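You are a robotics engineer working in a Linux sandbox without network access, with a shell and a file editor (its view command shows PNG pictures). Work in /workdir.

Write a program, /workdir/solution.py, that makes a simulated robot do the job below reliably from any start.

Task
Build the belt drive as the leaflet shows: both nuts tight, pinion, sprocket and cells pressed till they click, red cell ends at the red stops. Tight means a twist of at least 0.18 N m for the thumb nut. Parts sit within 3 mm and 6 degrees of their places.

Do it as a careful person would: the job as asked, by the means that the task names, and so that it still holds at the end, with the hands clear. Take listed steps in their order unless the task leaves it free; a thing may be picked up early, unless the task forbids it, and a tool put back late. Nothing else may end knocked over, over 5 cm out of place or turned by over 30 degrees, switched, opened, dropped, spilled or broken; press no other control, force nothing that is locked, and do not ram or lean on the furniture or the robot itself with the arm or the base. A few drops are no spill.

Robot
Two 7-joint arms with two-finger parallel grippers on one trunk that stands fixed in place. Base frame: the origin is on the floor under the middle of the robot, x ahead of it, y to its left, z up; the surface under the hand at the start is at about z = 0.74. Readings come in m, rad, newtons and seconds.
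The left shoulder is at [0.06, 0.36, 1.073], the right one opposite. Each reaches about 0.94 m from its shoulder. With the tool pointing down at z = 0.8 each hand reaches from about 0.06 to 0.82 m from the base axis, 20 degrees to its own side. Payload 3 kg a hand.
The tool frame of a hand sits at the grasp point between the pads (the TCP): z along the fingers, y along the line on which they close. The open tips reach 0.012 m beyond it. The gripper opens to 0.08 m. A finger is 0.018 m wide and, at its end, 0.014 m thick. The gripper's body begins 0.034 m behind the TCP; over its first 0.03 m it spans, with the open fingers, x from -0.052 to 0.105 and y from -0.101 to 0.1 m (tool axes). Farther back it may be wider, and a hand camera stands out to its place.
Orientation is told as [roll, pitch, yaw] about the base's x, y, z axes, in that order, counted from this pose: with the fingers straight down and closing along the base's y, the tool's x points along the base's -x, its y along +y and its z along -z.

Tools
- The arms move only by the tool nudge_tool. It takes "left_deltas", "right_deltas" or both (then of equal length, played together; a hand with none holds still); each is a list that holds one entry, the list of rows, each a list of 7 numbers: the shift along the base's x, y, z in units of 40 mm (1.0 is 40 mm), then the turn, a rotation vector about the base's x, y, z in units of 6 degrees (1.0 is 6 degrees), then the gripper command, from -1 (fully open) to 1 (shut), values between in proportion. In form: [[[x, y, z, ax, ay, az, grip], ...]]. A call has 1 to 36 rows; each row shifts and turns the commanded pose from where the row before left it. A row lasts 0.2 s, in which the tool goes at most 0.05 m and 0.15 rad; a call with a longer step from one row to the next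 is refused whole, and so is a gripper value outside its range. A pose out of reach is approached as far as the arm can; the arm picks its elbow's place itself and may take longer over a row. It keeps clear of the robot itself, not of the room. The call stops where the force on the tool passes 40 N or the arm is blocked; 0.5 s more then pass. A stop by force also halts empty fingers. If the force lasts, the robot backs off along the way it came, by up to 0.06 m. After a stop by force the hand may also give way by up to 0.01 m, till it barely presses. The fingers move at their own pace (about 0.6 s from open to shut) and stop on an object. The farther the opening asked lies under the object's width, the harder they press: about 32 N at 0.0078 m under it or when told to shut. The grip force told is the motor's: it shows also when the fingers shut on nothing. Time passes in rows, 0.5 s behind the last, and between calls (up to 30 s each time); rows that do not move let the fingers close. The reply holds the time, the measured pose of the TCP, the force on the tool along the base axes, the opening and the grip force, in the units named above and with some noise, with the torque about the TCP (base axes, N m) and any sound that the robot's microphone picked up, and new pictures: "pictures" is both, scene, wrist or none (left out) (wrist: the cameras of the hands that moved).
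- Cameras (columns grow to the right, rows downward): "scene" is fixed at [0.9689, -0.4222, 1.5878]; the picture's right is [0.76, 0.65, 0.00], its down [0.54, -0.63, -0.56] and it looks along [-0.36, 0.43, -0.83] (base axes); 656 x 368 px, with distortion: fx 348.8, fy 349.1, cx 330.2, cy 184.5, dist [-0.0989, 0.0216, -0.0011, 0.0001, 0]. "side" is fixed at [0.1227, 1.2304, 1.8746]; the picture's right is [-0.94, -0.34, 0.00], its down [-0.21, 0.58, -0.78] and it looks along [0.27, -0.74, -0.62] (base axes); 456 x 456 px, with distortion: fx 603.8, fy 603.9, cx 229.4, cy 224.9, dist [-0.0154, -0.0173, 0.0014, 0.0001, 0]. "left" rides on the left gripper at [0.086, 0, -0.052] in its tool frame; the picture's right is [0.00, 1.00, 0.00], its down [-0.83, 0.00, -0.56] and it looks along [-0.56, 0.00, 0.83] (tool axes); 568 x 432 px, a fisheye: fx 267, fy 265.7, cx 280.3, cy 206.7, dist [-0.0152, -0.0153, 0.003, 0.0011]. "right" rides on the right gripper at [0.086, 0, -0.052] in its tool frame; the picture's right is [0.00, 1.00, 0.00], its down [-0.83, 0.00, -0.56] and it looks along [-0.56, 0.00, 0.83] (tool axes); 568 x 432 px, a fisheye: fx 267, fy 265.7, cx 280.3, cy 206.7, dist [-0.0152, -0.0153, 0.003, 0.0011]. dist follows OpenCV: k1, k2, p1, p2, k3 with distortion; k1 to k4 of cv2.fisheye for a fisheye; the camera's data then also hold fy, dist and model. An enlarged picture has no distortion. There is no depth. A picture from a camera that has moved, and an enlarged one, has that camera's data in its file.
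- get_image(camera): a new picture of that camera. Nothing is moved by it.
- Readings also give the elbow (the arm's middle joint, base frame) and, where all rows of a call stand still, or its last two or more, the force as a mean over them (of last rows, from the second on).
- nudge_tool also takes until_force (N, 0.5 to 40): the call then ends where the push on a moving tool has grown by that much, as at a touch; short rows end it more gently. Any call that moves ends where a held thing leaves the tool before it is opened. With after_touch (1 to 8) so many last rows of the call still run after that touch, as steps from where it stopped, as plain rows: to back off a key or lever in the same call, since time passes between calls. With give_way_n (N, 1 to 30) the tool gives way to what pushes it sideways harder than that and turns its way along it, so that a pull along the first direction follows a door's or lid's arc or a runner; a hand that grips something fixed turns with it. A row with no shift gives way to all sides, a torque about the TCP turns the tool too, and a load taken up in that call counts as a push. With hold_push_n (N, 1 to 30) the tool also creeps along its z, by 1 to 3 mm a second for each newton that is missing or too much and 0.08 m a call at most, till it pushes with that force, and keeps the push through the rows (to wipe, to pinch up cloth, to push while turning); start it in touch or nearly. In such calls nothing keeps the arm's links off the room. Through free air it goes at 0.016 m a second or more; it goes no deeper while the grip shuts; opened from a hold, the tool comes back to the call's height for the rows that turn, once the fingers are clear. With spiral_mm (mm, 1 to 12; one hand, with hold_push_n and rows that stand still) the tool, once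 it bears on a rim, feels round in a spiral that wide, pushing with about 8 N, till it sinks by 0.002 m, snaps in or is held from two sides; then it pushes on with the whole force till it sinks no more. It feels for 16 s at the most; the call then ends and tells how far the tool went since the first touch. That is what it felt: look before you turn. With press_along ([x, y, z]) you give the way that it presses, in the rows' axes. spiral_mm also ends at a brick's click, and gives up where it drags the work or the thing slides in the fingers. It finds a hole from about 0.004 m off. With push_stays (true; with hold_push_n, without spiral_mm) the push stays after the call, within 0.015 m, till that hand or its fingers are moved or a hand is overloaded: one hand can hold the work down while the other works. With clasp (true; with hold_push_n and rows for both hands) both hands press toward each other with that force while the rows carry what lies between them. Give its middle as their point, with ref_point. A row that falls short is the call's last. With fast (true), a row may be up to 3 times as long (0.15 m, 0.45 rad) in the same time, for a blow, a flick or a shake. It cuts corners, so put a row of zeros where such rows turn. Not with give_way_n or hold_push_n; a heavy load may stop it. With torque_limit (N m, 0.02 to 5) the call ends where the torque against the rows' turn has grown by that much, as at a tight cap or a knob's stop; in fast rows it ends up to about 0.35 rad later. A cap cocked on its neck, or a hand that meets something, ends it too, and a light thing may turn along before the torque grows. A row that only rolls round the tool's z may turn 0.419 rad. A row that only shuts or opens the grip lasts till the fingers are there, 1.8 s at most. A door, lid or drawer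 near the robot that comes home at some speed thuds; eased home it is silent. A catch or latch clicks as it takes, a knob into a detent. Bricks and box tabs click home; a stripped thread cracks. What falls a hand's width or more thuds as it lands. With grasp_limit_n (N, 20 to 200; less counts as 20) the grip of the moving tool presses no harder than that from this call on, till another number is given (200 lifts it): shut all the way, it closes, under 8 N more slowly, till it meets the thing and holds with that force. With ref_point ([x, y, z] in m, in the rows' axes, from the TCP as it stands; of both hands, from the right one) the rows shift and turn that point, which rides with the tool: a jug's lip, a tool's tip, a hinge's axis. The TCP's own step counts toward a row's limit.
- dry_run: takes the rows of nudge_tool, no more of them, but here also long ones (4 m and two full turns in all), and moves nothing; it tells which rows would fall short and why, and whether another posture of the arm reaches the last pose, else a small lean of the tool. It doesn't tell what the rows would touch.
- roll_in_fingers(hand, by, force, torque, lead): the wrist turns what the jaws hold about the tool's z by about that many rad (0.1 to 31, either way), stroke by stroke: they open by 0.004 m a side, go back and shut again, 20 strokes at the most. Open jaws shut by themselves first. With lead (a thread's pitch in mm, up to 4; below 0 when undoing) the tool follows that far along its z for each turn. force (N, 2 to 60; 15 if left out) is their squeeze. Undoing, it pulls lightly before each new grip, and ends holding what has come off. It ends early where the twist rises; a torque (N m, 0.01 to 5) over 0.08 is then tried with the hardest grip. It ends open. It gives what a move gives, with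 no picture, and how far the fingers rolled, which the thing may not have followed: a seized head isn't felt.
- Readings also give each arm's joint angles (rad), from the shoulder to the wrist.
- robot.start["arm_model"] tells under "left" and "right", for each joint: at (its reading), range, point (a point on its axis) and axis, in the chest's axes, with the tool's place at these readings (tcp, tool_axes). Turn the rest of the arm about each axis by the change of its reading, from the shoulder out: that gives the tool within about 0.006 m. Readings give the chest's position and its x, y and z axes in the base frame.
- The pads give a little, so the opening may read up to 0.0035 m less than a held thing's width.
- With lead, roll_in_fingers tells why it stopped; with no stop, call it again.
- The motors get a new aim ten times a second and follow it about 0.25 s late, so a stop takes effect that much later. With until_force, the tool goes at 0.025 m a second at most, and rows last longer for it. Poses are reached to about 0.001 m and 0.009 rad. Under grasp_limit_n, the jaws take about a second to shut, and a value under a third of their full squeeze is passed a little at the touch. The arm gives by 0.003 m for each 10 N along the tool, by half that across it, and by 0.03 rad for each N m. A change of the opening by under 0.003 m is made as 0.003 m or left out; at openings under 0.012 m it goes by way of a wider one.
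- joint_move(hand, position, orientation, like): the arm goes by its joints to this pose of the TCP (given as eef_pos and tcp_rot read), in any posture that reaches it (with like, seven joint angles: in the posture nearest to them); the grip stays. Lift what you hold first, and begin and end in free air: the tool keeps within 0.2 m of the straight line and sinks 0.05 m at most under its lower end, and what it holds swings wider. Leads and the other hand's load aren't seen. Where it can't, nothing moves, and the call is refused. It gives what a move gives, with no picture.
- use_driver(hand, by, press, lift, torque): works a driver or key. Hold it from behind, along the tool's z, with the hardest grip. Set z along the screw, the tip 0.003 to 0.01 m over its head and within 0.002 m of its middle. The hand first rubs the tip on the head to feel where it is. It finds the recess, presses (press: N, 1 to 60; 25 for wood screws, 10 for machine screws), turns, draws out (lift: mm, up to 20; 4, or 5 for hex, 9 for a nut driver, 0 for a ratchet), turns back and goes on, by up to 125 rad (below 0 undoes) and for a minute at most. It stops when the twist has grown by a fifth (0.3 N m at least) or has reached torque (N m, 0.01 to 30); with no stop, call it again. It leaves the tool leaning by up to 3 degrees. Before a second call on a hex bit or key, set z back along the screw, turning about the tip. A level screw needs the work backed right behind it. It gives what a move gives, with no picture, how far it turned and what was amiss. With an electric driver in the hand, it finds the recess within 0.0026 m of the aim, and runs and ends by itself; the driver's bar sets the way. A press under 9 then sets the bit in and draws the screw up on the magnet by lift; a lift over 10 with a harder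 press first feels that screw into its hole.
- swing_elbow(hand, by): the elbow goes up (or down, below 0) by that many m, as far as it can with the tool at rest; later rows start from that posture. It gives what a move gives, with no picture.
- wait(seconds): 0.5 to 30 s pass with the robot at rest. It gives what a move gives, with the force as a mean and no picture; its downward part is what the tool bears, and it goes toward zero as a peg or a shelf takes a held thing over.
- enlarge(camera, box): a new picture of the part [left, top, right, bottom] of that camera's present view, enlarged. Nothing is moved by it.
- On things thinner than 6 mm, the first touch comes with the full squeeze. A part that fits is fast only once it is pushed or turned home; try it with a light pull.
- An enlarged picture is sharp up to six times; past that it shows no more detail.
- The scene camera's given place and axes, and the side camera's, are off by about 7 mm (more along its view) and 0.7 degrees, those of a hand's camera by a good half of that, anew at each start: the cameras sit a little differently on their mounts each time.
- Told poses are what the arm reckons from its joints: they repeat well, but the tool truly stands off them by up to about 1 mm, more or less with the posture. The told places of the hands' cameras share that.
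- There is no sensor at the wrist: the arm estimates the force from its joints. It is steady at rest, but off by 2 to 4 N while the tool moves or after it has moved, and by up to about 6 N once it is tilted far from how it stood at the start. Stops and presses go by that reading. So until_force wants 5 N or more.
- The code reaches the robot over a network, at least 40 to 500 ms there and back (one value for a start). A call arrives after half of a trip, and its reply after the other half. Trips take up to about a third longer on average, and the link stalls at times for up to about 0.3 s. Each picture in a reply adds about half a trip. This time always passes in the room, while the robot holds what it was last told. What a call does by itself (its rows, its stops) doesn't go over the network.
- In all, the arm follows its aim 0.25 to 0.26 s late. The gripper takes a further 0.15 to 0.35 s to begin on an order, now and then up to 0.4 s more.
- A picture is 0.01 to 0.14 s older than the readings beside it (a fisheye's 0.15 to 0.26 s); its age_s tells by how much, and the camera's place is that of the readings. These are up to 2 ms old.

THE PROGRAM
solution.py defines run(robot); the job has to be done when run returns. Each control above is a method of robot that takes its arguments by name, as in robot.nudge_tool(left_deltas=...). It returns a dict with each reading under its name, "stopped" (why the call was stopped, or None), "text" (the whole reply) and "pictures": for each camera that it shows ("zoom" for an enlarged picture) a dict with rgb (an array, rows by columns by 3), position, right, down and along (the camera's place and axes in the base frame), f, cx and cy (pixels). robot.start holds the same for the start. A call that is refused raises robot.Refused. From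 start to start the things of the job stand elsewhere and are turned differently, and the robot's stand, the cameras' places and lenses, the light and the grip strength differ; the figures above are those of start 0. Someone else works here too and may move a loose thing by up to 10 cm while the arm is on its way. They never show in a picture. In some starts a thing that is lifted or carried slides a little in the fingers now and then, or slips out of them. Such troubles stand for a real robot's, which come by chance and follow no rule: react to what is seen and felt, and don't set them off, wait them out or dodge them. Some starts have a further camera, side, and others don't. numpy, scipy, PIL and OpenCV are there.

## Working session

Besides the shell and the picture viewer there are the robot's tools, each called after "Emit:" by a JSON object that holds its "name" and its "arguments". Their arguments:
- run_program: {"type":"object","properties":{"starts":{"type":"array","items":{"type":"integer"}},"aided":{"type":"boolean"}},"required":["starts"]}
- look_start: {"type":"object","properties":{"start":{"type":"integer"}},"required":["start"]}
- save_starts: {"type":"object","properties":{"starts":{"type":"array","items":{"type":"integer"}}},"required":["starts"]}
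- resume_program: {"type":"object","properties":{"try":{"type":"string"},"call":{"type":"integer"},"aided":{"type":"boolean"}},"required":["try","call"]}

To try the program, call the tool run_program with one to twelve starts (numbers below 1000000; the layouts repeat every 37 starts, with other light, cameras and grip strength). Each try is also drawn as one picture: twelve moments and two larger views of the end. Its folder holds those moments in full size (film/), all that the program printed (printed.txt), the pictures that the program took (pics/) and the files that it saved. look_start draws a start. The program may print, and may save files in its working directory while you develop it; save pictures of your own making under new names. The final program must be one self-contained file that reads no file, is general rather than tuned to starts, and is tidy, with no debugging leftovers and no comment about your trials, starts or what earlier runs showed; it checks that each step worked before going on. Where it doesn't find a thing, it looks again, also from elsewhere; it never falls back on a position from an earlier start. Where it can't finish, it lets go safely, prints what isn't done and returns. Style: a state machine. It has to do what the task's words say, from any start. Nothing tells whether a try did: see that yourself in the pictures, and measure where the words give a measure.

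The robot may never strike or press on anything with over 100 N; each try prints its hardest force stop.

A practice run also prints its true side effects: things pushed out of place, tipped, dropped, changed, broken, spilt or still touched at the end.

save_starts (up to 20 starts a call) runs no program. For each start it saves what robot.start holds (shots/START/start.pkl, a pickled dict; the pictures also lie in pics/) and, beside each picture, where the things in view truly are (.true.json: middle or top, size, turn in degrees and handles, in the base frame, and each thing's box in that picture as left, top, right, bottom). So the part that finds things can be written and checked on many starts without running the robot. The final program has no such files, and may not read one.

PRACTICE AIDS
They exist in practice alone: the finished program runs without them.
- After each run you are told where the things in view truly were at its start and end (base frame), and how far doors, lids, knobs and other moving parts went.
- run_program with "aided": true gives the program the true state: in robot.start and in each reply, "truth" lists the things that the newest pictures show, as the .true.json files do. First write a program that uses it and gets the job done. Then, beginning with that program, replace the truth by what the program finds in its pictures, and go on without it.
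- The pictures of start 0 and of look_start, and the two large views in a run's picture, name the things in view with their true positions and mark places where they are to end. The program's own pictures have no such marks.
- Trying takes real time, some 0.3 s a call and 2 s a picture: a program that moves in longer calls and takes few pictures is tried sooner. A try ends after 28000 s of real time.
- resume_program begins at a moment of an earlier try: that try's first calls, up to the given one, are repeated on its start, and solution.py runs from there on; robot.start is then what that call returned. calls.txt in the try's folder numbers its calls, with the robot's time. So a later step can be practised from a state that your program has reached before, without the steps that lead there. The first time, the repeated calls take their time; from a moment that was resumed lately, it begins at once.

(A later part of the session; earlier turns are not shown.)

```bash
cd /workdir; cat src/70_job.py
```

```text
# --------------------------------------------------------------------- the state machine

# Places of the left hand, as x and y from what it looks at, height, pitch and yaw in degrees.
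SURVEY = [(-200, 200, 960, 0, 0), (-80, 340, 960, 0, 0), (60, 320, 950, 12, 0), (70, 150, 950, 12, 0),
          (-90, 100, 970, 0, 0)]
CALIBRATION = [(-90, 100, 970, 0, 0), (20, 60, 900, 0, -75), (-10, 0, 880, -20, 0), (20, 0, 920, 22, 0),
               (20, -60, 900, 0, 75)]
SECOND_SURVEY = [(-280, 60, 930, 0, 0), (-200, 330, 930, 0, 30), (20, 380, 930, 0, -40), (110, 230, 900, 25, 0),
                 (90, 40, 910, 25, 0), (-20, 60, 920, 0, -70), (-40, 0, 900, -15, 0)]
NEAR_BY = [(-40, 0, 930, 0, 0), (30, 80, 900, 12, 0), (30, -80, 900, 12, 0)]
OVER_THE_DRIVE = [(-30, 70, 920, 0, 0), (40, 40, 920, 15, 0), (20, 30, 920, 0, -70)]
FAULTS = (Trouble, ArithmeticError, LookupError, ValueError, cv2.error)
MOST_ATTEMPTS = 20
NUT_PITCH, TIGHT_TWIST = 1.0, 0.19
SEAT_PLAY = 5  # The plate may shift in its frame; a part beside its pin or holder is much farther off.


class Job:
    """Each state is a method that gives the next one."""

    def __init__(self, robot):
        self.link = Link(robot)
        self.arms = [Arm(self.link, name) for name in ("left", "right")]
        self.bench = self.pilot = None
        self.steps = list(STEPS)
        self.start_step()

    def start_step(self):
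        self.attempts, self.searches, self.spoiled = 0, 0, []
        self.plan, self.last_seen, self.clicks_before = Plan(), None, self.link.clicks
        self.taken, self.was_level, self.seat, self.target, self.lift = None, True, None, None, 0.0
        self.inserted, self.turned, self.tight, self.second_tries = False, 0.0, False, 0

    @property
    def step(self):
        return self.steps[0]

    @property
    def arm(self):
        return self.plan.arm

    @property
    def clicked(self):
        return self.link.clicks > self.clicks_before

    def run(self, state):
        while state:
            try:
                state = state()
            except FAULTS as trouble:
                print(f"Trouble in '{state.__name__}': {trouble}.")
                state = None if state == self.finish else self.again(self.recover)

    def again(self, state):
        """Counts a further attempt at the present step."""
        self.attempts += 1
        return state if self.attempts <= MOST_ATTEMPTS else self.finish

    # Finding things

    def find_plate(self):
        for place in ((560, 170, 1020), (620, 230, 1100), (470, 200, 1080)):
            views = []
            for arm in self.arms:
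                arm.move(vantage(arm, (0, 0), *place, 0, 0))
                views.append(arm.look())
            plate = rough_plate(views)
            if plate is not None:
                self.bench = Bench(plate)
                self.pilot = Pilot(self.arms, self.bench)
                return self.survey
        print("The work board is not to be seen.")
        return self.finish

    def survey(self):
        """Calibrates both cameras on the plate, and finds the furniture and the parts."""
        bench, plates, views = self.bench, [], {}
        for arm in self.arms:
            origin = bench.plate[:3, 3]
            views[arm] = self.pilot.views_round(arm, origin, SURVEY)
            vantages = [arm.within_reach(vantage(arm, origin, *place)) for place in CALIBRATION]
            close_ups = self.pilot.close_views(arm, vantages, apply(bench.plate, PLATE.points))
            fit = calibrate(arm.camera, bench.plate, close_ups)
            bench.plate = fit.pose
            bench.learn_colour(arm.camera, views[arm])
            plates.append(fit.pose)
        difference = inverse(plates[0]) @ plates[1]
        if np.linalg.norm(difference[:3, 3]) > 4:
            raise Trouble("the two cameras disagree about the plate")
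        bench.plate = plates[0] @ pose(difference[:3, 3] / 2, turn(rotation_vector(difference[:3, :3]) / 2))
        bench.find_furniture([view for arm in self.arms for view in views[arm][1:3]])
        bench.find_parts([view for arm in self.arms for view in views[arm]])
        bench.surveyed = True
        return self.choose_part

    def search_for_part(self):
        """Takes the next of the ways to look for a missing part."""
        ways = [self.look_near_by, self.look_on_seat, *[self.look_all_over, self.look_on_top] * 2, self.look_all_over]
        self.searches += 1
        if self.searches > len(ways):
            print(f"The {self.step.kind.name} is not to be found.")
            return self.finish
        return ways[self.searches - 1]

    def look_near_by(self):
        if self.last_seen is not None:
            views = self.pilot.views_round(self.arm, self.last_seen, NEAR_BY)
            self.bench.find_parts(views, on_plate=True, around=self.last_seen)
        return self.choose_part

    def look_on_seat(self):
        return self.search_for_part if self.seat is None else self.verify

    def look_all_over(self):
        bench, views = self.bench, self.views_of_both(SURVEY if self.searches == 5 else SECOND_SURVEY)
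        bench.parts = [part for part in bench.parts if part.fitted]
        bench.find_parts(views, on_plate=True)
        return self.choose_part

    def look_on_top(self):
        self.bench.find_on_top(self.step.kind, self.views_of_both(OVER_THE_DRIVE))
        return self.choose_part

    def views_of_both(self, places):
        return [view for arm in self.arms for view in self.pilot.views_round(arm, self.bench.plate[:3, 3], places)]

    def lose(self, part):
        self.last_seen = part.middle
        if part in self.bench.parts:
            self.bench.parts.remove(part)
        return self.search_for_part

    def refute(self, part, reason):
        print(f"The {part.kind.name} {reason}.")
        self.bench.refuted.append(part)
        return self.again(self.lose(part))

    # Picking up

    def choose_part(self):
        if not self.steps:
            return self.finish
        parts = [part for part in self.bench.parts if part.kind is self.step.kind and not part.fitted]
        if not parts:
            return self.search_for_part
        plans = [plan_pick(self.arms, self.bench, part, self.step, self.spoiled) for part in parts]
        self.plan = min(plans, key=lambda plan: plan.cost)
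        if self.plan.arm is None:
            self.plan.arm = min(self.arms, key=lambda arm: np.linalg.norm(arm.shoulder - self.plan.part.middle))
        return self.inspect

    def inspect(self):
        """Measures the part from just above its grasp, and plans anew."""
        arm, part, earlier = self.arm, self.plan.part, self.plan
        arm.asked_opening = FULL_OPENING
        pairs = self.pilot.crossed_vantages(arm, part)
        if earlier.pick is not None:
            pairs = self.pilot.parallel_vantages(arm, backed_off(earlier.pick, 30)) + pairs
        sighting = self.bench.find_again(part, self.pilot.clearest_views(arm, pairs, part))
        if not convincing(part.kind, sighting):
            return self.refute(part, "is no longer where it was")
        self.bench.put_down(part, sighting.pose)
        self.inserted = False
        plan = plan_pick([arm], self.bench, part, self.step, self.spoiled)
        if plan.cost > earlier.cost + 4:
            return self.again(self.choose_part)
        if plan.cost > PUSHING_COST + 5:
            push = plan_push(self.arms, self.bench, part, self.step, self.spoiled)
            plan = push if push.cost < plan.cost else plan
        if plan.arm is None:
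            return self.refute(part, "cannot be taken where it seems to be")
        self.plan = plan
        if plan.push is not None:
            return self.push_out
        if earlier.pick is None or near(plan.pick, earlier.pick, 30, 30 * DEG):
            return self.pick_up
        return self.again(self.inspect)

    def push_out(self):
        """Pushes a cramped part to where the fingers have room round it."""
        arm, part, start = self.arm, self.plan.part, self.plan.pick
        self.spoiled.append(pushing_frame(part, self.plan.push))
        self.searches = 0
        self.pilot.ready_fingers(arm, max(1, self.plan.grasp.width))
        if not self.pilot.approach(arm, shifted(start, 8 * Z), start):
            arm.feel_towards(shifted(start, self.plan.push), pace=3)
        part.pose = shifted(part.pose, (arm.pose[:3, 3] - start[:3, 3]) * (0.8, 0.8, 0))
        arm.move(shifted(arm.pose, 6 * Z - 3 * unit(self.plan.push)), pace=5)
        return self.again(self.lose(part))

    def pick_up(self):
        arm, part, grasp, pick = self.arm, self.plan.part, self.plan.grasp, self.plan.pick
        self.searches = 0
        self.pilot.ready_fingers(arm, grasp.opening)
        touched = self.pilot.approach(arm, backed_off(pick), pick)
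        if touched and arm.miss(pick) > 3:
            raise Trouble(f"the hand touched something on its way to the {part.kind.name}")
        if not touched and arm.miss(pick) > 0.8:
            arm.feel_towards(pick)
        arm.set_fingers(0)
        if arm.opening < 2:
            self.let_go()
            return self.refute(part, "was not between the fingers")
        if not grasp.fits(arm.opening):
            raise Trouble(f"the fingers closed to {arm.opening:.1f} mm on the {part.kind.name}")
        miss = (inverse(arm.pose) @ pick)[:3, 3] * (1, 0, 1)
        if not arm.lift(12):
            raise Trouble(f"the {part.kind.name} does not lift")
        self.bench.parts.remove(part)
        self.taken = shifted(inverse(grasp.tool), miss)
        arm.load = Part(part.shape, self.taken, part.kind)
        self.was_level = not grasp.skew and min(abs(abs(part.pose[2, 2]) - level) for level in (0, 1)) < 1e-6
        return self.aim

    def held_grasp(self):
        """The grasp as it now is."""
        grasp, load = self.plan.grasp, self.arm.load
        if not grasp.fits(self.arm.opening):
            raise Trouble(f"the {load.kind.name} has left the fingers")
        lean = angle_between(load.pose[:3, 2], -Z) / DEG if math.isfinite(grasp.lean) else math.inf
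        return Grasp(inverse(load.pose), grasp.width, lean)

    def set_down(self):
        """Puts the part on a free spot, to take it anew."""
        arm, grasp, relief = self.arm, self.held_grasp(), self.bench.relief()
        spots = free_spots(arm, self.bench, relief)
        for slant in (0, 15, -15, 35, -35):
            choice = choose_stage(arm, relief, arm.load.kind, spots, grasp, slant * DEG)
            if choice.tool is not None:
                break
        else:
            raise Trouble(f"there is no way to set the {arm.load.kind.name} down")
        if not self.pilot.approach(arm, shifted(choice.tool, 6 * Z)):
            arm.feel_towards(shifted(choice.tool, (choice.lift - 1) * Z), pace=1.5)
        part = Part(arm.load.shape, arm.pose @ arm.load.pose, arm.load.kind)
        self.let_go()
        part.pose = turned_about(part.middle, swing(part.pose[:3, 2], level_axis(part.pose))) @ part.pose
        part.pose = shifted(part.pose, (self.bench.floor(part.middle) - part.points[:, 2].min()) * Z)
        self.bench.parts.append(part)
        return self.again(self.choose_part)

    def hand_over(self):
        """Turns a part the right way up by passing it to the other hand."""
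        giver, load = self.arm, self.arm.load
        taker = next(arm for arm in self.arms if arm is not giver)
        grasp = Grasp(pinch(load.kind.heights[0] * Z, np.eye(3)), load.kind.width, 0)
        self.pilot.travel(giver, choose_meeting(self.bench, giver, taker, grasp))
        close_up = giver.look_closely(apply(giver.pose, load.points), border=8)
        load.pose = find_in_hand(load.kind, self.taken, [close_up], self.was_level).pose
        self.held_grasp()
        take = min(giver.pose @ crosswise(load.pose, grasp), key=lambda tool: abs(taker.posture(tool)[2]))
        taker.set_fingers(grasp.opening + 4)
        self.pilot.fly(taker, backed_off(take, 120))
        taker.move(backed_off(take, 25), tolerance=0.8, pace=15)
        if not taker.feel_towards(take):
            taker.set_fingers(0)
        if not grasp.fits(taker.opening):
            taker.set_fingers(grasp.opening + 12)
            taker.move(backed_off(take, 120), pace=15)
            return self.again(self.hand_over)
        self.taken, self.was_level = inverse(grasp.tool), False
        taker.load = Part(load.shape, self.taken, load.kind)
        try:
            self.let_go()
        finally:
            self.plan = Plan(self.plan.part, taker, grasp)
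        giver.move(backed_off(giver.pose, 100), pace=15)
        return self.aim

    def let_go(self):
        """Opens the fingers a little and backs off."""
        arm = self.arm
        arm.load = None
        arm.set_fingers(max(arm.opening, self.plan.grasp.width + SPARE_OPENING))
        arm.move(backed_off(arm.pose), pace=8)

    # Fitting

    def aim(self):
        """Measures the part in the hand, and its seat from just above it."""
        arm, step, bench, load = self.arm, self.step, self.bench, self.arm.load
        if upside_down(load.kind, self.held_grasp()):
            return self.hand_over
        seat = bench.plate @ step.seat
        choice = choose_seat(arm, self.bench.relief(), step, seat, self.held_grasp())
        if choice.tool is None:
            return self.set_down
        self.seat, self.target = seat, choice.tool
        around = apply(seat, step.kind.shape.points)
        around = np.vstack([around + offset for offset in (step.guide * Z, 25 * X, -25 * X, 25 * Y, -25 * Y)])
        views, close_ups = [], []
        for place in self.pilot.parallel_vantages(arm, shifted(choice.tool, (step.guide - step.rest + 12) * Z))[0]:
            views += self.pilot.close_views(arm, [place], around)
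            close_ups.append(arm.look_closely(apply(arm.pose, load.points), border=8))
        load.pose = find_in_hand(load.kind, self.taken, close_ups, self.was_level).pose
        choice = choose_seat(arm, self.bench.relief(), step, seat, self.held_grasp())
        if choice.tool is None:
            return self.set_down
        self.seat = bench.measure_seat(step, views)
        self.target, self.lift = self.seat @ inverse(seat) @ choice.tool, choice.lift
        return self.insert

    def insert(self):
        """Threads the part on, feeling round for the way in if it stops short."""
        arm, step = self.arm, self.step
        entry, goal = shifted(self.target, (step.guide - step.rest + 4) * Z), shifted(self.target, self.lift * Z)
        self.clicks_before = self.link.clicks
        if not self.pilot.approach(arm, entry):
            arm.move(entry, tolerance=0.3, pace=5)
            threaded = shifted(entry, -min(9, entry[2, 3] - goal[2, 3]) * Z)
            if not arm.feel_towards(threaded, pace=1.2):
                arm.feel_towards(shifted(goal, -0.7 * Z), pace=3)
        self.held_grasp()
        if arm.pose[2, 3] > goal[2, 3] + 2.5:
            arm.push_down(10, spiral_mm=3)
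        if arm.pose[2, 3] > goal[2, 3] + 4 and not self.clicked and arm.lift(entry[2, 3] - arm.pose[2, 3] + 3):
            raise Trouble(f"the {step.kind.name} does not go on")
        self.inserted = True
        return self.tighten if step.kind is NUT else self.release

    def release(self):
        if self.step.carrier and not self.clicked:
            self.arm.push_down(20)
        self.let_go()
        return self.press if self.step.clicks and not self.clicked else self.verify

    def press(self):
        """Presses the part home with the fingertips."""
        arm, part = self.arm, Thing(self.step.kind.shape, shifted(self.seat, self.step.rest * Z))
        top = np.array([*part.middle[:2], part.points[:, 2].max()])
        tools = pose(top + (12 - self.step.rest) * Z, self.bench.plate[:3, :3]) @ SPINS @ pose(rotation=POINTING_DOWN)
        if self.step.kind is CELL:
            tools = tools[::len(tools) // 2]
        choice = choose(arm, self.bench.relief(), tools, Grasp(None, 0, 0))
        if choice.tool is None:
            raise Trouble(f"there is no way to press the {self.step.kind.name}")
        touch = shifted(choice.tool, self.step.rest * Z)
        self.pilot.travel(arm, self.pilot.hover(arm, shifted(arm.pose, 15 * Z)))
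        self.pilot.ready_fingers(arm, 4)
        self.pilot.approach(arm, shifted(touch, 12 * Z), shifted(touch, 2 * Z))
        for force in (20, 28):
            if not self.clicked:
                arm.push_down(force)
        arm.move(shifted(arm.pose, 20 * Z), pace=8)
        return self.verify

    def tighten(self):
        """Runs the nut down its stud, turns it on as hard as the pads can, and tries its twist."""
        arm, home = self.arm, shifted(self.target, -(self.step.rest + 1) * Z)
        for _ in range(4):
            turned, stop = arm.roll(15, NUT_PITCH, torque=0.27)
            self.turned += turned
            left = max(0, self.step.rest - self.turned / math.tau * NUT_PITCH)
            upright = swing(arm.pose[:3, 2], home[:3, 2]) @ arm.pose[:3, :3]
            arm.move(pose(home[:3, 3] + left * Z, upright), tolerance=0.8, pace=5)
            if stop:
                break
        if "nothing" not in stop:
            arm.roll(2, NUT_PITCH, torque=0.4, force=60)
            self.tight = "torque asked for" in arm.roll(1, NUT_PITCH, torque=TIGHT_TWIST, force=60)[1]
        self.let_go()
        return self.verify

    def regrip(self):
        """Goes back to a nut that is on its stud but not yet tight."""
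        self.pilot.ready_fingers(self.arm, NUT.width + SPARE_OPENING)
        if self.pilot.approach(self.arm, shifted(self.target, 20 * Z), self.target):
            raise Trouble("the hand touched something on its way to the nut")
        return self.tighten

    def verify(self):
        """Checks in pictures that the part sits on its seat."""
        arm, step = self.arm, self.step
        self.pilot.travel(arm, self.pilot.hover(arm, shifted(arm.pose, 12 * Z)))
        arm.asked_opening = FULL_OPENING
        part = Part(step.kind.shape, self.bench.plate @ step.seat, step.kind)
        views = self.pilot.clearest_views(arm, self.pilot.crossed_vantages(arm, part), part)
        sighting = self.bench.find_on_seat(step, self.seat, views)
        miss = apply(sighting.pose, part.shape.middle) - apply(self.seat, part.shape.middle)
        seen = confirming(step.kind, sighting) if self.inserted else convincing(step.kind, sighting)
        lean = angle_between(sighting.pose[:3, 2], self.seat[:3, 2])
        in_line = seen and math.hypot(*miss[:2]) < SEAT_PLAY and lean < 5 * DEG
        loose = not self.tight if step.kind is NUT else step.clicks and not self.clicked
        if in_line and (loose and self.second_tries < 3 or step.kind is NUT and miss[2] > 2.5):
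            self.second_tries += 1
            return self.again(self.regrip if step.kind is NUT else self.press)
        if in_line and miss[2] < 2.5:
            print(f"{'Done, but not felt to be fast' if loose else 'Done'}: {step.title}.")
            part.fitted = True
            self.bench.parts.append(part)
            self.steps.pop(0)
            self.start_step()
            return self.choose_part
        print(f"The {step.kind.name} is not on its seat.")
        if not convincing(step.kind, sighting):
            return self.again(self.lose(part))
        self.bench.put_down(part, sighting.pose)
        return self.again(self.choose_part)

    # When things go wrong

    def recover(self):
        """Gets the hand clear, and goes on with what it holds or else looks for the part."""
        if self.bench is None or not self.bench.surveyed:
            self.park_both()
            return self.find_plate
        arm = self.arm
        if arm is None:
            return self.choose_part
        if arm.load and self.plan.grasp.fits(arm.opening):
            if arm.lift(self.pilot.hover(arm, shifted(arm.pose, 10 * Z))[2, 3] - arm.pose[2, 3]):
                return self.aim if self.attempts % 3 else self.set_down
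            if self.seat is not None:
                self.let_go()
                return self.verify
        if arm.load:
            lost = Thing(arm.load.shape, arm.pose @ arm.load.pose)
            self.let_go()
            return self.lose(lost)
        if self.plan.pick is not None:
            self.spoiled.append(self.plan.pick)
            self.let_go()
        self.pilot.park(arm)
        return self.choose_part

    def finish(self):
        """Lets go of anything still held, takes the hands away, and tells what is left undone."""
        for step in self.steps:
            print(f"Not done: {step.title}.")
        if self.arm and self.arm.load:
            with contextlib.suppress(*FAULTS):
                self.set_down()
        if self.arm and self.arm.load:
            self.arm.feel_towards(shifted(self.arm.pose, (self.bench.table - self.arm.pose[2, 3]) * Z))
            self.let_go()
        self.park_both()
        return None

    def park_both(self):
        for arm in self.arms if self.pilot else ():
            with contextlib.suppress(Trouble):
                self.pilot.park(arm)


def run(robot):
    job = Job(robot)
    job.run(job.find_plate)
```

```bash
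cd /workdir; cat src/60_plan.py
```

```text
# ------------------------------------------------------------------------------ planning

SPARE_OPENING, BACK_OFF = 8, 20
HANDING_COST, STAGING_COST, PUSHING_COST = 10, 12, 20
SPINS = np.array([pose(rotation=turn(Z * angle * DEG)) for angle in np.arange(0, 360, 7.5)])


@dataclass(frozen=True, eq=False)
class Grasp:
    """The tool's pose in the part's frame, the width between the pads, and the lean in degrees.

    The lean is infinite for a part that is held by its ends.  With a skew, the closing pads
    first turn the lying part by that much about the vertical.
    """
    tool: np.ndarray
    width: float
    lean: float
    cost: float = 0.0
    skew: float = 0.0

    @property
    def opening(self):
        if math.isinf(self.lean):
            return self.width + SPARE_OPENING + 2 * bool(self.skew)
        return (self.width + 18 * abs(math.sin(self.skew))) / math.cos(self.skew) + SPARE_OPENING

    def fits(self, opening):
        """Whether shut fingers stand as far apart as they do on the part."""
        return -4 < opening - self.width < 3


def pinch(contact, attitude):
    return pose(contact, attitude @ POINTING_DOWN) @ pose(-PAD_CENTRE * Z)


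def dip(lean, room):
    """How far leaning fingers are drawn back, so that their corners clear what lies under them."""
    return max(0.0, (12 - PAD_CENTRE) * abs(math.cos(lean * DEG)) + 9 * abs(math.sin(lean * DEG)) - room + 1.5)


def bridge_grasps():
    for y, yaw, lean, roll in itertools.product((0, 47, -47, 88, -88), (90, -90), range(-50, 51, 10), (0, 6, -6)):
        attitude = turn(Y * roll * DEG) @ turn(Z * yaw * DEG) @ turn(Y * lean * DEG)
        contact = (0, y, BRIDGE.heights[0] + dip(lean, 7))
        yield Grasp(pinch(contact, attitude), BRIDGE.width, lean, (y / 70) ** 2 + abs(roll) / 4)


def standing_grasps(kind, upright):
    most = 60 if kind.disc else 170
    for (rank, height), lean, back in itertools.product(enumerate(kind.heights), range(-most, most + 1, 10), (0, 3.5)):
        if upright or kind.reversible:
            contact = height + max(back, dip(lean, height - kind.disc))
        else:
            contact = height - max(back, dip(lean, kind.length - height))
        yield Grasp(pinch(contact * Z, turn(Y * lean * DEG)), kind.width, lean, 0.5 * rank + 2 * back)


def lying_grasps(kind):
    slender = kind.length > 2 * kind.width
    skews = (0, 20, -20, 32, -32, 40, -40, 48, -48) if slender else (0,)
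    leans = (*range(-170, 171, 10), 45, -45, 135, -135)
    for (rank, height), lean, back, skew in itertools.product(enumerate(kind.heights), leans, (0, 2.5), skews):
        if not (skew and (back or abs(height - kind.length / 2) > 1)):
            contact = (np.sign(lean) * max(back, dip(lean - 90, kind.width / 2)), 0, height)
            cost = 0.5 * rank + back + abs(skew) / 8
            yield Grasp(pinch(contact, turn(Y * lean * DEG)), kind.width, lean, cost, skew * DEG)
    if slender:
        slants = ((0, 0), (4, 0), (-4, 0), (0, 14), (0, -14), (0, 26), (0, -26))
        for back, (aside, skew), yaw in itertools.product((3, 6), slants, (90, -90)):
            tool = pinch((back, aside, kind.length / 2), turn(Y * 90 * DEG) @ turn(Z * yaw * DEG))
            yield Grasp(tool, kind.length, math.inf, (back + abs(aside)) / 2 + abs(skew) / 6, skew * DEG)


def rim_grasps(kind):
    """Grasps for a part that lies upside down, by its widest portion."""
    rim = max(kind.shape.solids, key=lambda solid: solid.radius)
    height = (rim.bottom + rim.top) / 2
    for lean, back in itertools.product(range(140, 221, 10), (0, 2)):
        contact = height - back - dip(lean, kind.length - height)
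        yield Grasp(pinch(contact * Z, turn(Y * lean * DEG)), 2 * rim.radius - 0.5, lean, back + abs(lean - 180) / 20)


def off_centre(grasps):
    """The grasps, and as a last resort each with the part toward an edge of the pads."""
    for grasp in grasps:
        yield grasp
        for aside in (-6, 6) if grasp.cost < 3 and not grasp.skew else ():
            yield replace(grasp, tool=grasp.tool @ pose(aside * X), cost=grasp.cost + 9)


def grasps(kind, place):
    upward = place[2, 2]
    if kind is BRIDGE:
        return bridge_grasps()
    if kind in HEADED and upward < -0.3:
        return off_centre(rim_grasps(kind))
    if kind.disc or abs(upward) > 0.75:
        return off_centre(standing_grasps(kind, upward > -0.3))
    return lying_grasps(kind)


def upside_down(kind, grasp):
    """Whether a part that is held like this has to change hands."""
    return kind in HEADED and grasp.tool[2, 2] > 0.65


def same_places(kind, place, flips=False):
    """All frames in which a part looks as it does at this place, the first with its y level."""
    if kind is BRIDGE:
        return place[None]
    up = place[2, :3]
    frames = place @ pose(rotation=turn(Z * math.atan2(up[1], up[0]) * (abs(up[2]) < 0.9999))) @ SPINS
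    if flips and kind.reversible:
        return np.concatenate([frames, frames @ pose(kind.length * Z, turn(X * math.pi))])
    return frames


def backed_off(tools, distance=BACK_OFF):
    return tools @ pose(-distance * Z)


def near(tools, tool, distance, angle):
    return ((np.linalg.norm(tools[..., :3, 3] - tool[:3, 3], axis=-1) < distance)
            & ((tools[..., :3, :3] * tool[:3, :3]).sum((-1, -2)) > 1 + 2 * math.cos(angle)))


def avoidance(poses, spoiled):
    """The cost of being near poses that were already tried in vain."""
    return sum(8.0 * near(poses, tried, 8, 20 * DEG) for tried in spoiled)


@dataclass
class Choice:
    """A pose of the tool, how far above it the hand has to stop, and what it costs."""
    tool: np.ndarray = None
    lift: float = 0.0
    cost: float = math.inf


def choose(arm, relief, tools, grasp, costs=0.0, drop=0.0):
    """The best of some tool poses at which the fingers can close or open on a part, and back off."""
    def needed_lift(some, berth):
        return np.max([np.zeros(len(some)), -relief.clearance(some, grasp.opening, berth),
                       -relief.clearance(some, grasp.width, berth),
                       -relief.clearance(backed_off(some), grasp.opening, berth)], axis=0)

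    costs = costs + arm.strain(tools)
    order = np.argsort(costs)[:np.isfinite(costs).sum()]
    order = order[relief.gaps(tools[order], finger_points(round(grasp.opening)), TIGHT[0]) > -drop]
    best = Choice()
    for batch in map(list, itertools.batched(order, 8)):
        if costs[batch[0]] >= best.cost:
            break
        for berth, extra in ((TIGHT, 5.0), (FAIR, 1.5), (ROOMY, 0.0)):
            lift = needed_lift(tools[batch], berth)
            cost = np.where(lift > drop, np.inf, costs[batch] + extra + lift / 30)
            index = cost.argmin()
            if cost[index] < best.cost:
                best = Choice(tools[batch[index]], float(lift[index]), float(cost[index]))
            if np.isinf(cost[index]):
                break
    return best


def choose_seat(arm, relief, step, seat, grasp):
    """How the hand can bring a part that it holds like this to its seat."""
    if abs(grasp.lean) > step.lean + 2 or (step.kind is NUT and math.hypot(*grasp.tool[:2, 3]) > 1.5):
        return Choice()
    tools = same_places(step.kind, shifted(seat, step.rest * Z)) @ grasp.tool
    costs = 1.0 * ~near(tools, arm.pose, math.inf, 5 * DEG) if arm.load else 0.0
    return choose(arm, relief, tools, replace(grasp, skew=0), costs, step.drop)


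def free_spots(arm, bench, relief):
    """A few clear, flat spots near the arm for setting a part down."""
    spots = apply(bench.plate, grid(np.arange(-240, 80, 20), arm.side * np.arange(0, 330, 20), [0]).reshape(-1, 3))
    spots[:, 2] = bench.floor(spots)
    spots = spots[np.argsort(np.linalg.norm(spots - apply(bench.plate, (-110, 170 * arm.side, 0)), axis=1))]
    disc, chosen = np.c_[28 * sunflower(60), np.zeros(60)], []
    for spot in spots:
        clear = relief.gaps(pose(spot)[None], disc, 12)[0] > -1 and np.ptp(bench.floor(spot + 1.4 * disc)) < 1
        if clear and all(np.linalg.norm(spot - other) > 70 for other in chosen):
            chosen.append(spot)
    return chosen[:3]


def choose_stage(arm, relief, kind, spots, grasp, slant=0.0):
    """How the hand can set a part down to take it anew: so that it will right itself, or else lying.

    With a slant, one side of the part comes down first.
    """
    tilts = [] if kind is CELL else [(0, 0)]
    if kind not in (CELL, BRIDGE):
        tipping = math.atan2(kind.shape.solids[0].radius, kind.length / 2)
        tilts += [(share * tipping, 4 * abs(share)) for share in (0.3, -0.3, 0.55, -0.55)]
    if kind is not BRIDGE:
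        tilts += [(side * 90 * DEG, 3 if kind is CELL else 3 + STAGING_COST) for side in (-1, 1)]
    places, costs = [], []
    for spot, (tilt, cost) in itertools.product(spots, tilts):
        attitude = turn(Y * (tilt + slant))
        offsets = (kind.shape.points - kind.shape.middle) @ attitude.T
        place = pose(-offsets[:, 2].min() * Z, attitude) @ pose(-kind.shape.middle)
        places.append(pose(spot) @ SPINS[::3] @ place)
        costs += [cost] * len(SPINS[::3])
    if not places:
        return Choice()
    tools = np.concatenate(places) @ grasp.tool
    return choose(arm, relief, tools, replace(grasp, skew=0), np.array(costs), drop=4.0 if slant else 1.0)


def crosswise(held, grasp):
    """The two poses, in the frame of a hand that holds a part, at which the other hand can take it."""
    closing = math.atan2(held[1, 1], held[1, 0])
    return np.array([held @ pose(rotation=turn(Z * (closing + half))) @ grasp.tool for half in (0, math.pi)])


def choose_meeting(bench, giver, taker, grasp):
    """Where a hand best holds a part out level, in front of the board, for the other hand to take."""
    spot = (bench.plate[0, 3] - 170, 0, bench.plate[2, 3] + 160)
    tools = pose(spot, turn(X * giver.side * 90 * DEG)) @ SPINS @ inverse(giver.load.pose)
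    others = tools[:, None] @ crosswise(giver.load.pose, grasp)
    rolls = giver.posture(tools)[2] ** 2 + (taker.posture(others)[2] ** 2).min(1)
    return tools[(giver.strain(tools, math.pi) + rolls).argmin()]


@dataclass
class Plan:
    part: Part = None
    arm: Arm = None
    grasp: Grasp = Grasp(None, 0, 0)
    pick: np.ndarray = None
    cost: float = math.inf
    push: np.ndarray = None


def plan_pick(arms, bench, part, step, spoiled=()):
    """The best way to pick a part up: for its seat if that can be done, else for setting it down anew."""
    relief, frames, best = bench.relief(but=part), same_places(part.kind, part.pose, flips=True), Plan(part)
    for arm in arms:
        spots, here = free_spots(arm, bench, relief), arm.pose
        far_side = 1.5 * (arm.side * apply(inverse(bench.plate), part.middle)[1] < -20)
        for grasp in sorted(grasps(part.kind, part.pose), key=lambda grasp: grasp.cost + abs(grasp.lean) / 100):
            if grasp.cost + far_side >= best.cost:
                continue
            tools = turned_about(part.middle, turn(Z * grasp.skew)) @ frames @ grasp.tool
            costs = grasp.cost + far_side + 1.0 * ~near(tools, here, 110, 10 * DEG) + avoidance(tools, spoiled)
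            if (costs + arm.strain(tools)).min() >= best.cost:
                continue
            pick = choose(arm, relief, tools, grasp, costs)
            if pick.cost >= best.cost:
                continue
            cost = pick.cost + choose_seat(arm, relief, step, bench.plate @ step.seat, grasp).cost
            if upside_down(part.kind, grasp):
                cost = pick.cost + HANDING_COST
            if pick.cost + STAGING_COST < min(cost, best.cost):
                cost = min(cost, pick.cost + STAGING_COST + choose_stage(arm, relief, part.kind, spots, grasp).cost)
            if cost < best.cost:
                best = Plan(part, arm, grasp, pick.tool, cost)
    return best


@functools.cache
def pushing_poses(opening):
    """Poses for a push along x, with the toe of a finger (of both, if shut) at the origin; and their costs."""
    tools, costs, tips = [], [], finger_points(opening)
    rolls = range(-45, 46, 3) if opening else range(-21, 22, 3)
    for yaw, lean, roll in itertools.product(range(0, 360, 10), range(-40, 41, 8), rolls):
        attitude = turn(Z * yaw * DEG) @ turn(X * roll * DEG) @ turn(Y * lean * DEG) @ POINTING_DOWN
        for pusher in [tips[side * tips[:, 1] > 0] for side in (-1, 1) if side * roll < 7] if opening else [tips]:
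            points = pusher @ attitude.T
            toe = points[points[:, 2] < points[:, 2].min() + 6]
            tools.append(pose(-np.array([toe[:, 0].max(), toe[:, 1].mean(), toe[:, 2].min()]), attitude))
            costs.append(3 * abs(math.sin(2 * yaw * DEG)) + 8 * max(0, -attitude[0, 2]) + 40 / (np.ptp(toe[:, 1]) + 1))
    return np.array(tools), np.array(costs)


def pushing_frame(part, way):
    """A frame under a part's middle with its x along the way of a push."""
    return pose((*part.middle[:2], part.points[:, 2].min() + 1), turn(Z * math.atan2(way[1], way[0])))


def pushes(arm, part, frame, relief):
    """The ways in which a finger can come down behind a part, the best first: cost, tool and opening."""
    alone, found = Relief([part], -math.inf), []
    breadth = np.ptp(apply(inverse(frame), part.points)[:, 1])
    asides = (0, 9, -9, 18, -18) if breadth > 35 and abs(part.pose[2, 2]) < 0.5 else (0,)
    for opening in (0, FULL_OPENING):
        poses, costs = pushing_poses(opening)
        inside = shifted(frame, 35 * unit(arm.shoulder - frame[:3, 3]))
        poses, costs = (some[arm.strain(inside @ poses) < 10] for some in (poses, costs))
        for aside, behind in itertools.product(asides, (8, 14, 22, 30)):
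            tools = frame @ pose((-behind, aside, 0)) @ poses
            total = costs + arm.strain(tools) + behind / 20 + abs(aside) / 8
            best = np.argsort(total)[:(total < 30).sum()]
            best = best[relief.gaps(tools[best], BODY_POINTS[::50], FAIR[1]) > -8][:200]
            tools, total = tools[best], total[best]
            tools[:, 2, 3] += 1 - relief.clearance(tools, opening, FAIR)
            bites = -alone.gaps(pose(behind * frame[:3, 0]) @ tools, finger_points(opening), 1)
            found += [(cost + max(10 - bite, 0), tool, opening)
                      for cost, tool, bite in zip(total, tools, bites) if bite > 3]
    return sorted(found, key=lambda option: option[0])


def pushing_ways(bench, part):
    """Directions for a push, each with its cost: along the bench's edges, and by the axis of a lying part."""
    lying = abs(part.pose[2, 2]) < 0.5
    heading = unit(part.pose[:3, 2] * (1, 1, 0)) if lying else bench.plate[:3, 0]
    ways = [(turn(Z * eighth * 45 * DEG) @ heading, 2.0 * lying * (eighth % 2)) for eighth in range(8)]
    edges = [turn(Z * quarter * 90 * DEG) @ bench.plate[:3, 0] for quarter in range(4)]
    return ways + [(edge, 1.0) for edge in edges if max(edge @ way for way, _ in ways) < math.cos(6 * DEG)]


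def plan_push(arms, bench, part, step, spoiled):
    """The best way to push a cramped part to where it can be taken, or at least toward the open."""
    everything, others, best = bench.relief(), bench.relief(but=part), Plan(part)
    in_its_way = bench.relief(but=part, below=part.points[:, 2].max())
    start, middle, core = part.pose, part.middle, 0.75 * part.shape.points + 0.25 * part.shape.middle
    for (way, extra), arm in itertools.product(pushing_ways(bench, part), arms):
        frame, inward = pushing_frame(part, way), bench.open_side(middle) @ way
        if inward < -0.5 or in_its_way.gaps(shifted(start, 6 * way)[None], core, 1)[0] < -1.5:
            continue
        options = pushes(arm, part, frame, everything)
        for distance in (6, 15, 35, 60):
            strokes = np.array([pose(shift * way) for shift in ticks(5, distance + 5, 6)])
            while options and (np.isinf(arm.strain(strokes[-1] @ options[0][1]))
                               or others.clearance(strokes @ options[0][1], options[0][2], FAIR).min() < 0):
                options.pop(0)
            if not options or in_its_way.gaps(strokes[:-1] @ start, core, 1).min() < -1.5:
                break
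            cost, tool, opening = options[0]
            cost = PUSHING_COST + cost / 2 + extra + 3 * (distance < 10) + avoidance(frame, spoiled)
            cost += (0.35 - inward) * distance / 20
            after = math.inf
            if cost < best.cost and bench.floor(middle + (distance + 8) * way) == bench.floor(middle):
                part.pose = shifted(start, distance * way)
                after = plan_pick(arms, bench, part, step).cost
                part.pose = start
            cost += min(after, 36) / 3 + (20 if inward < 0.35 and after > PUSHING_COST + 10 * inward else 0)
            if cost < best.cost:
                best = Plan(part, arm, Grasp(None, opening, 0), tool, cost, strokes[-1, :3, 3])
    return best
```

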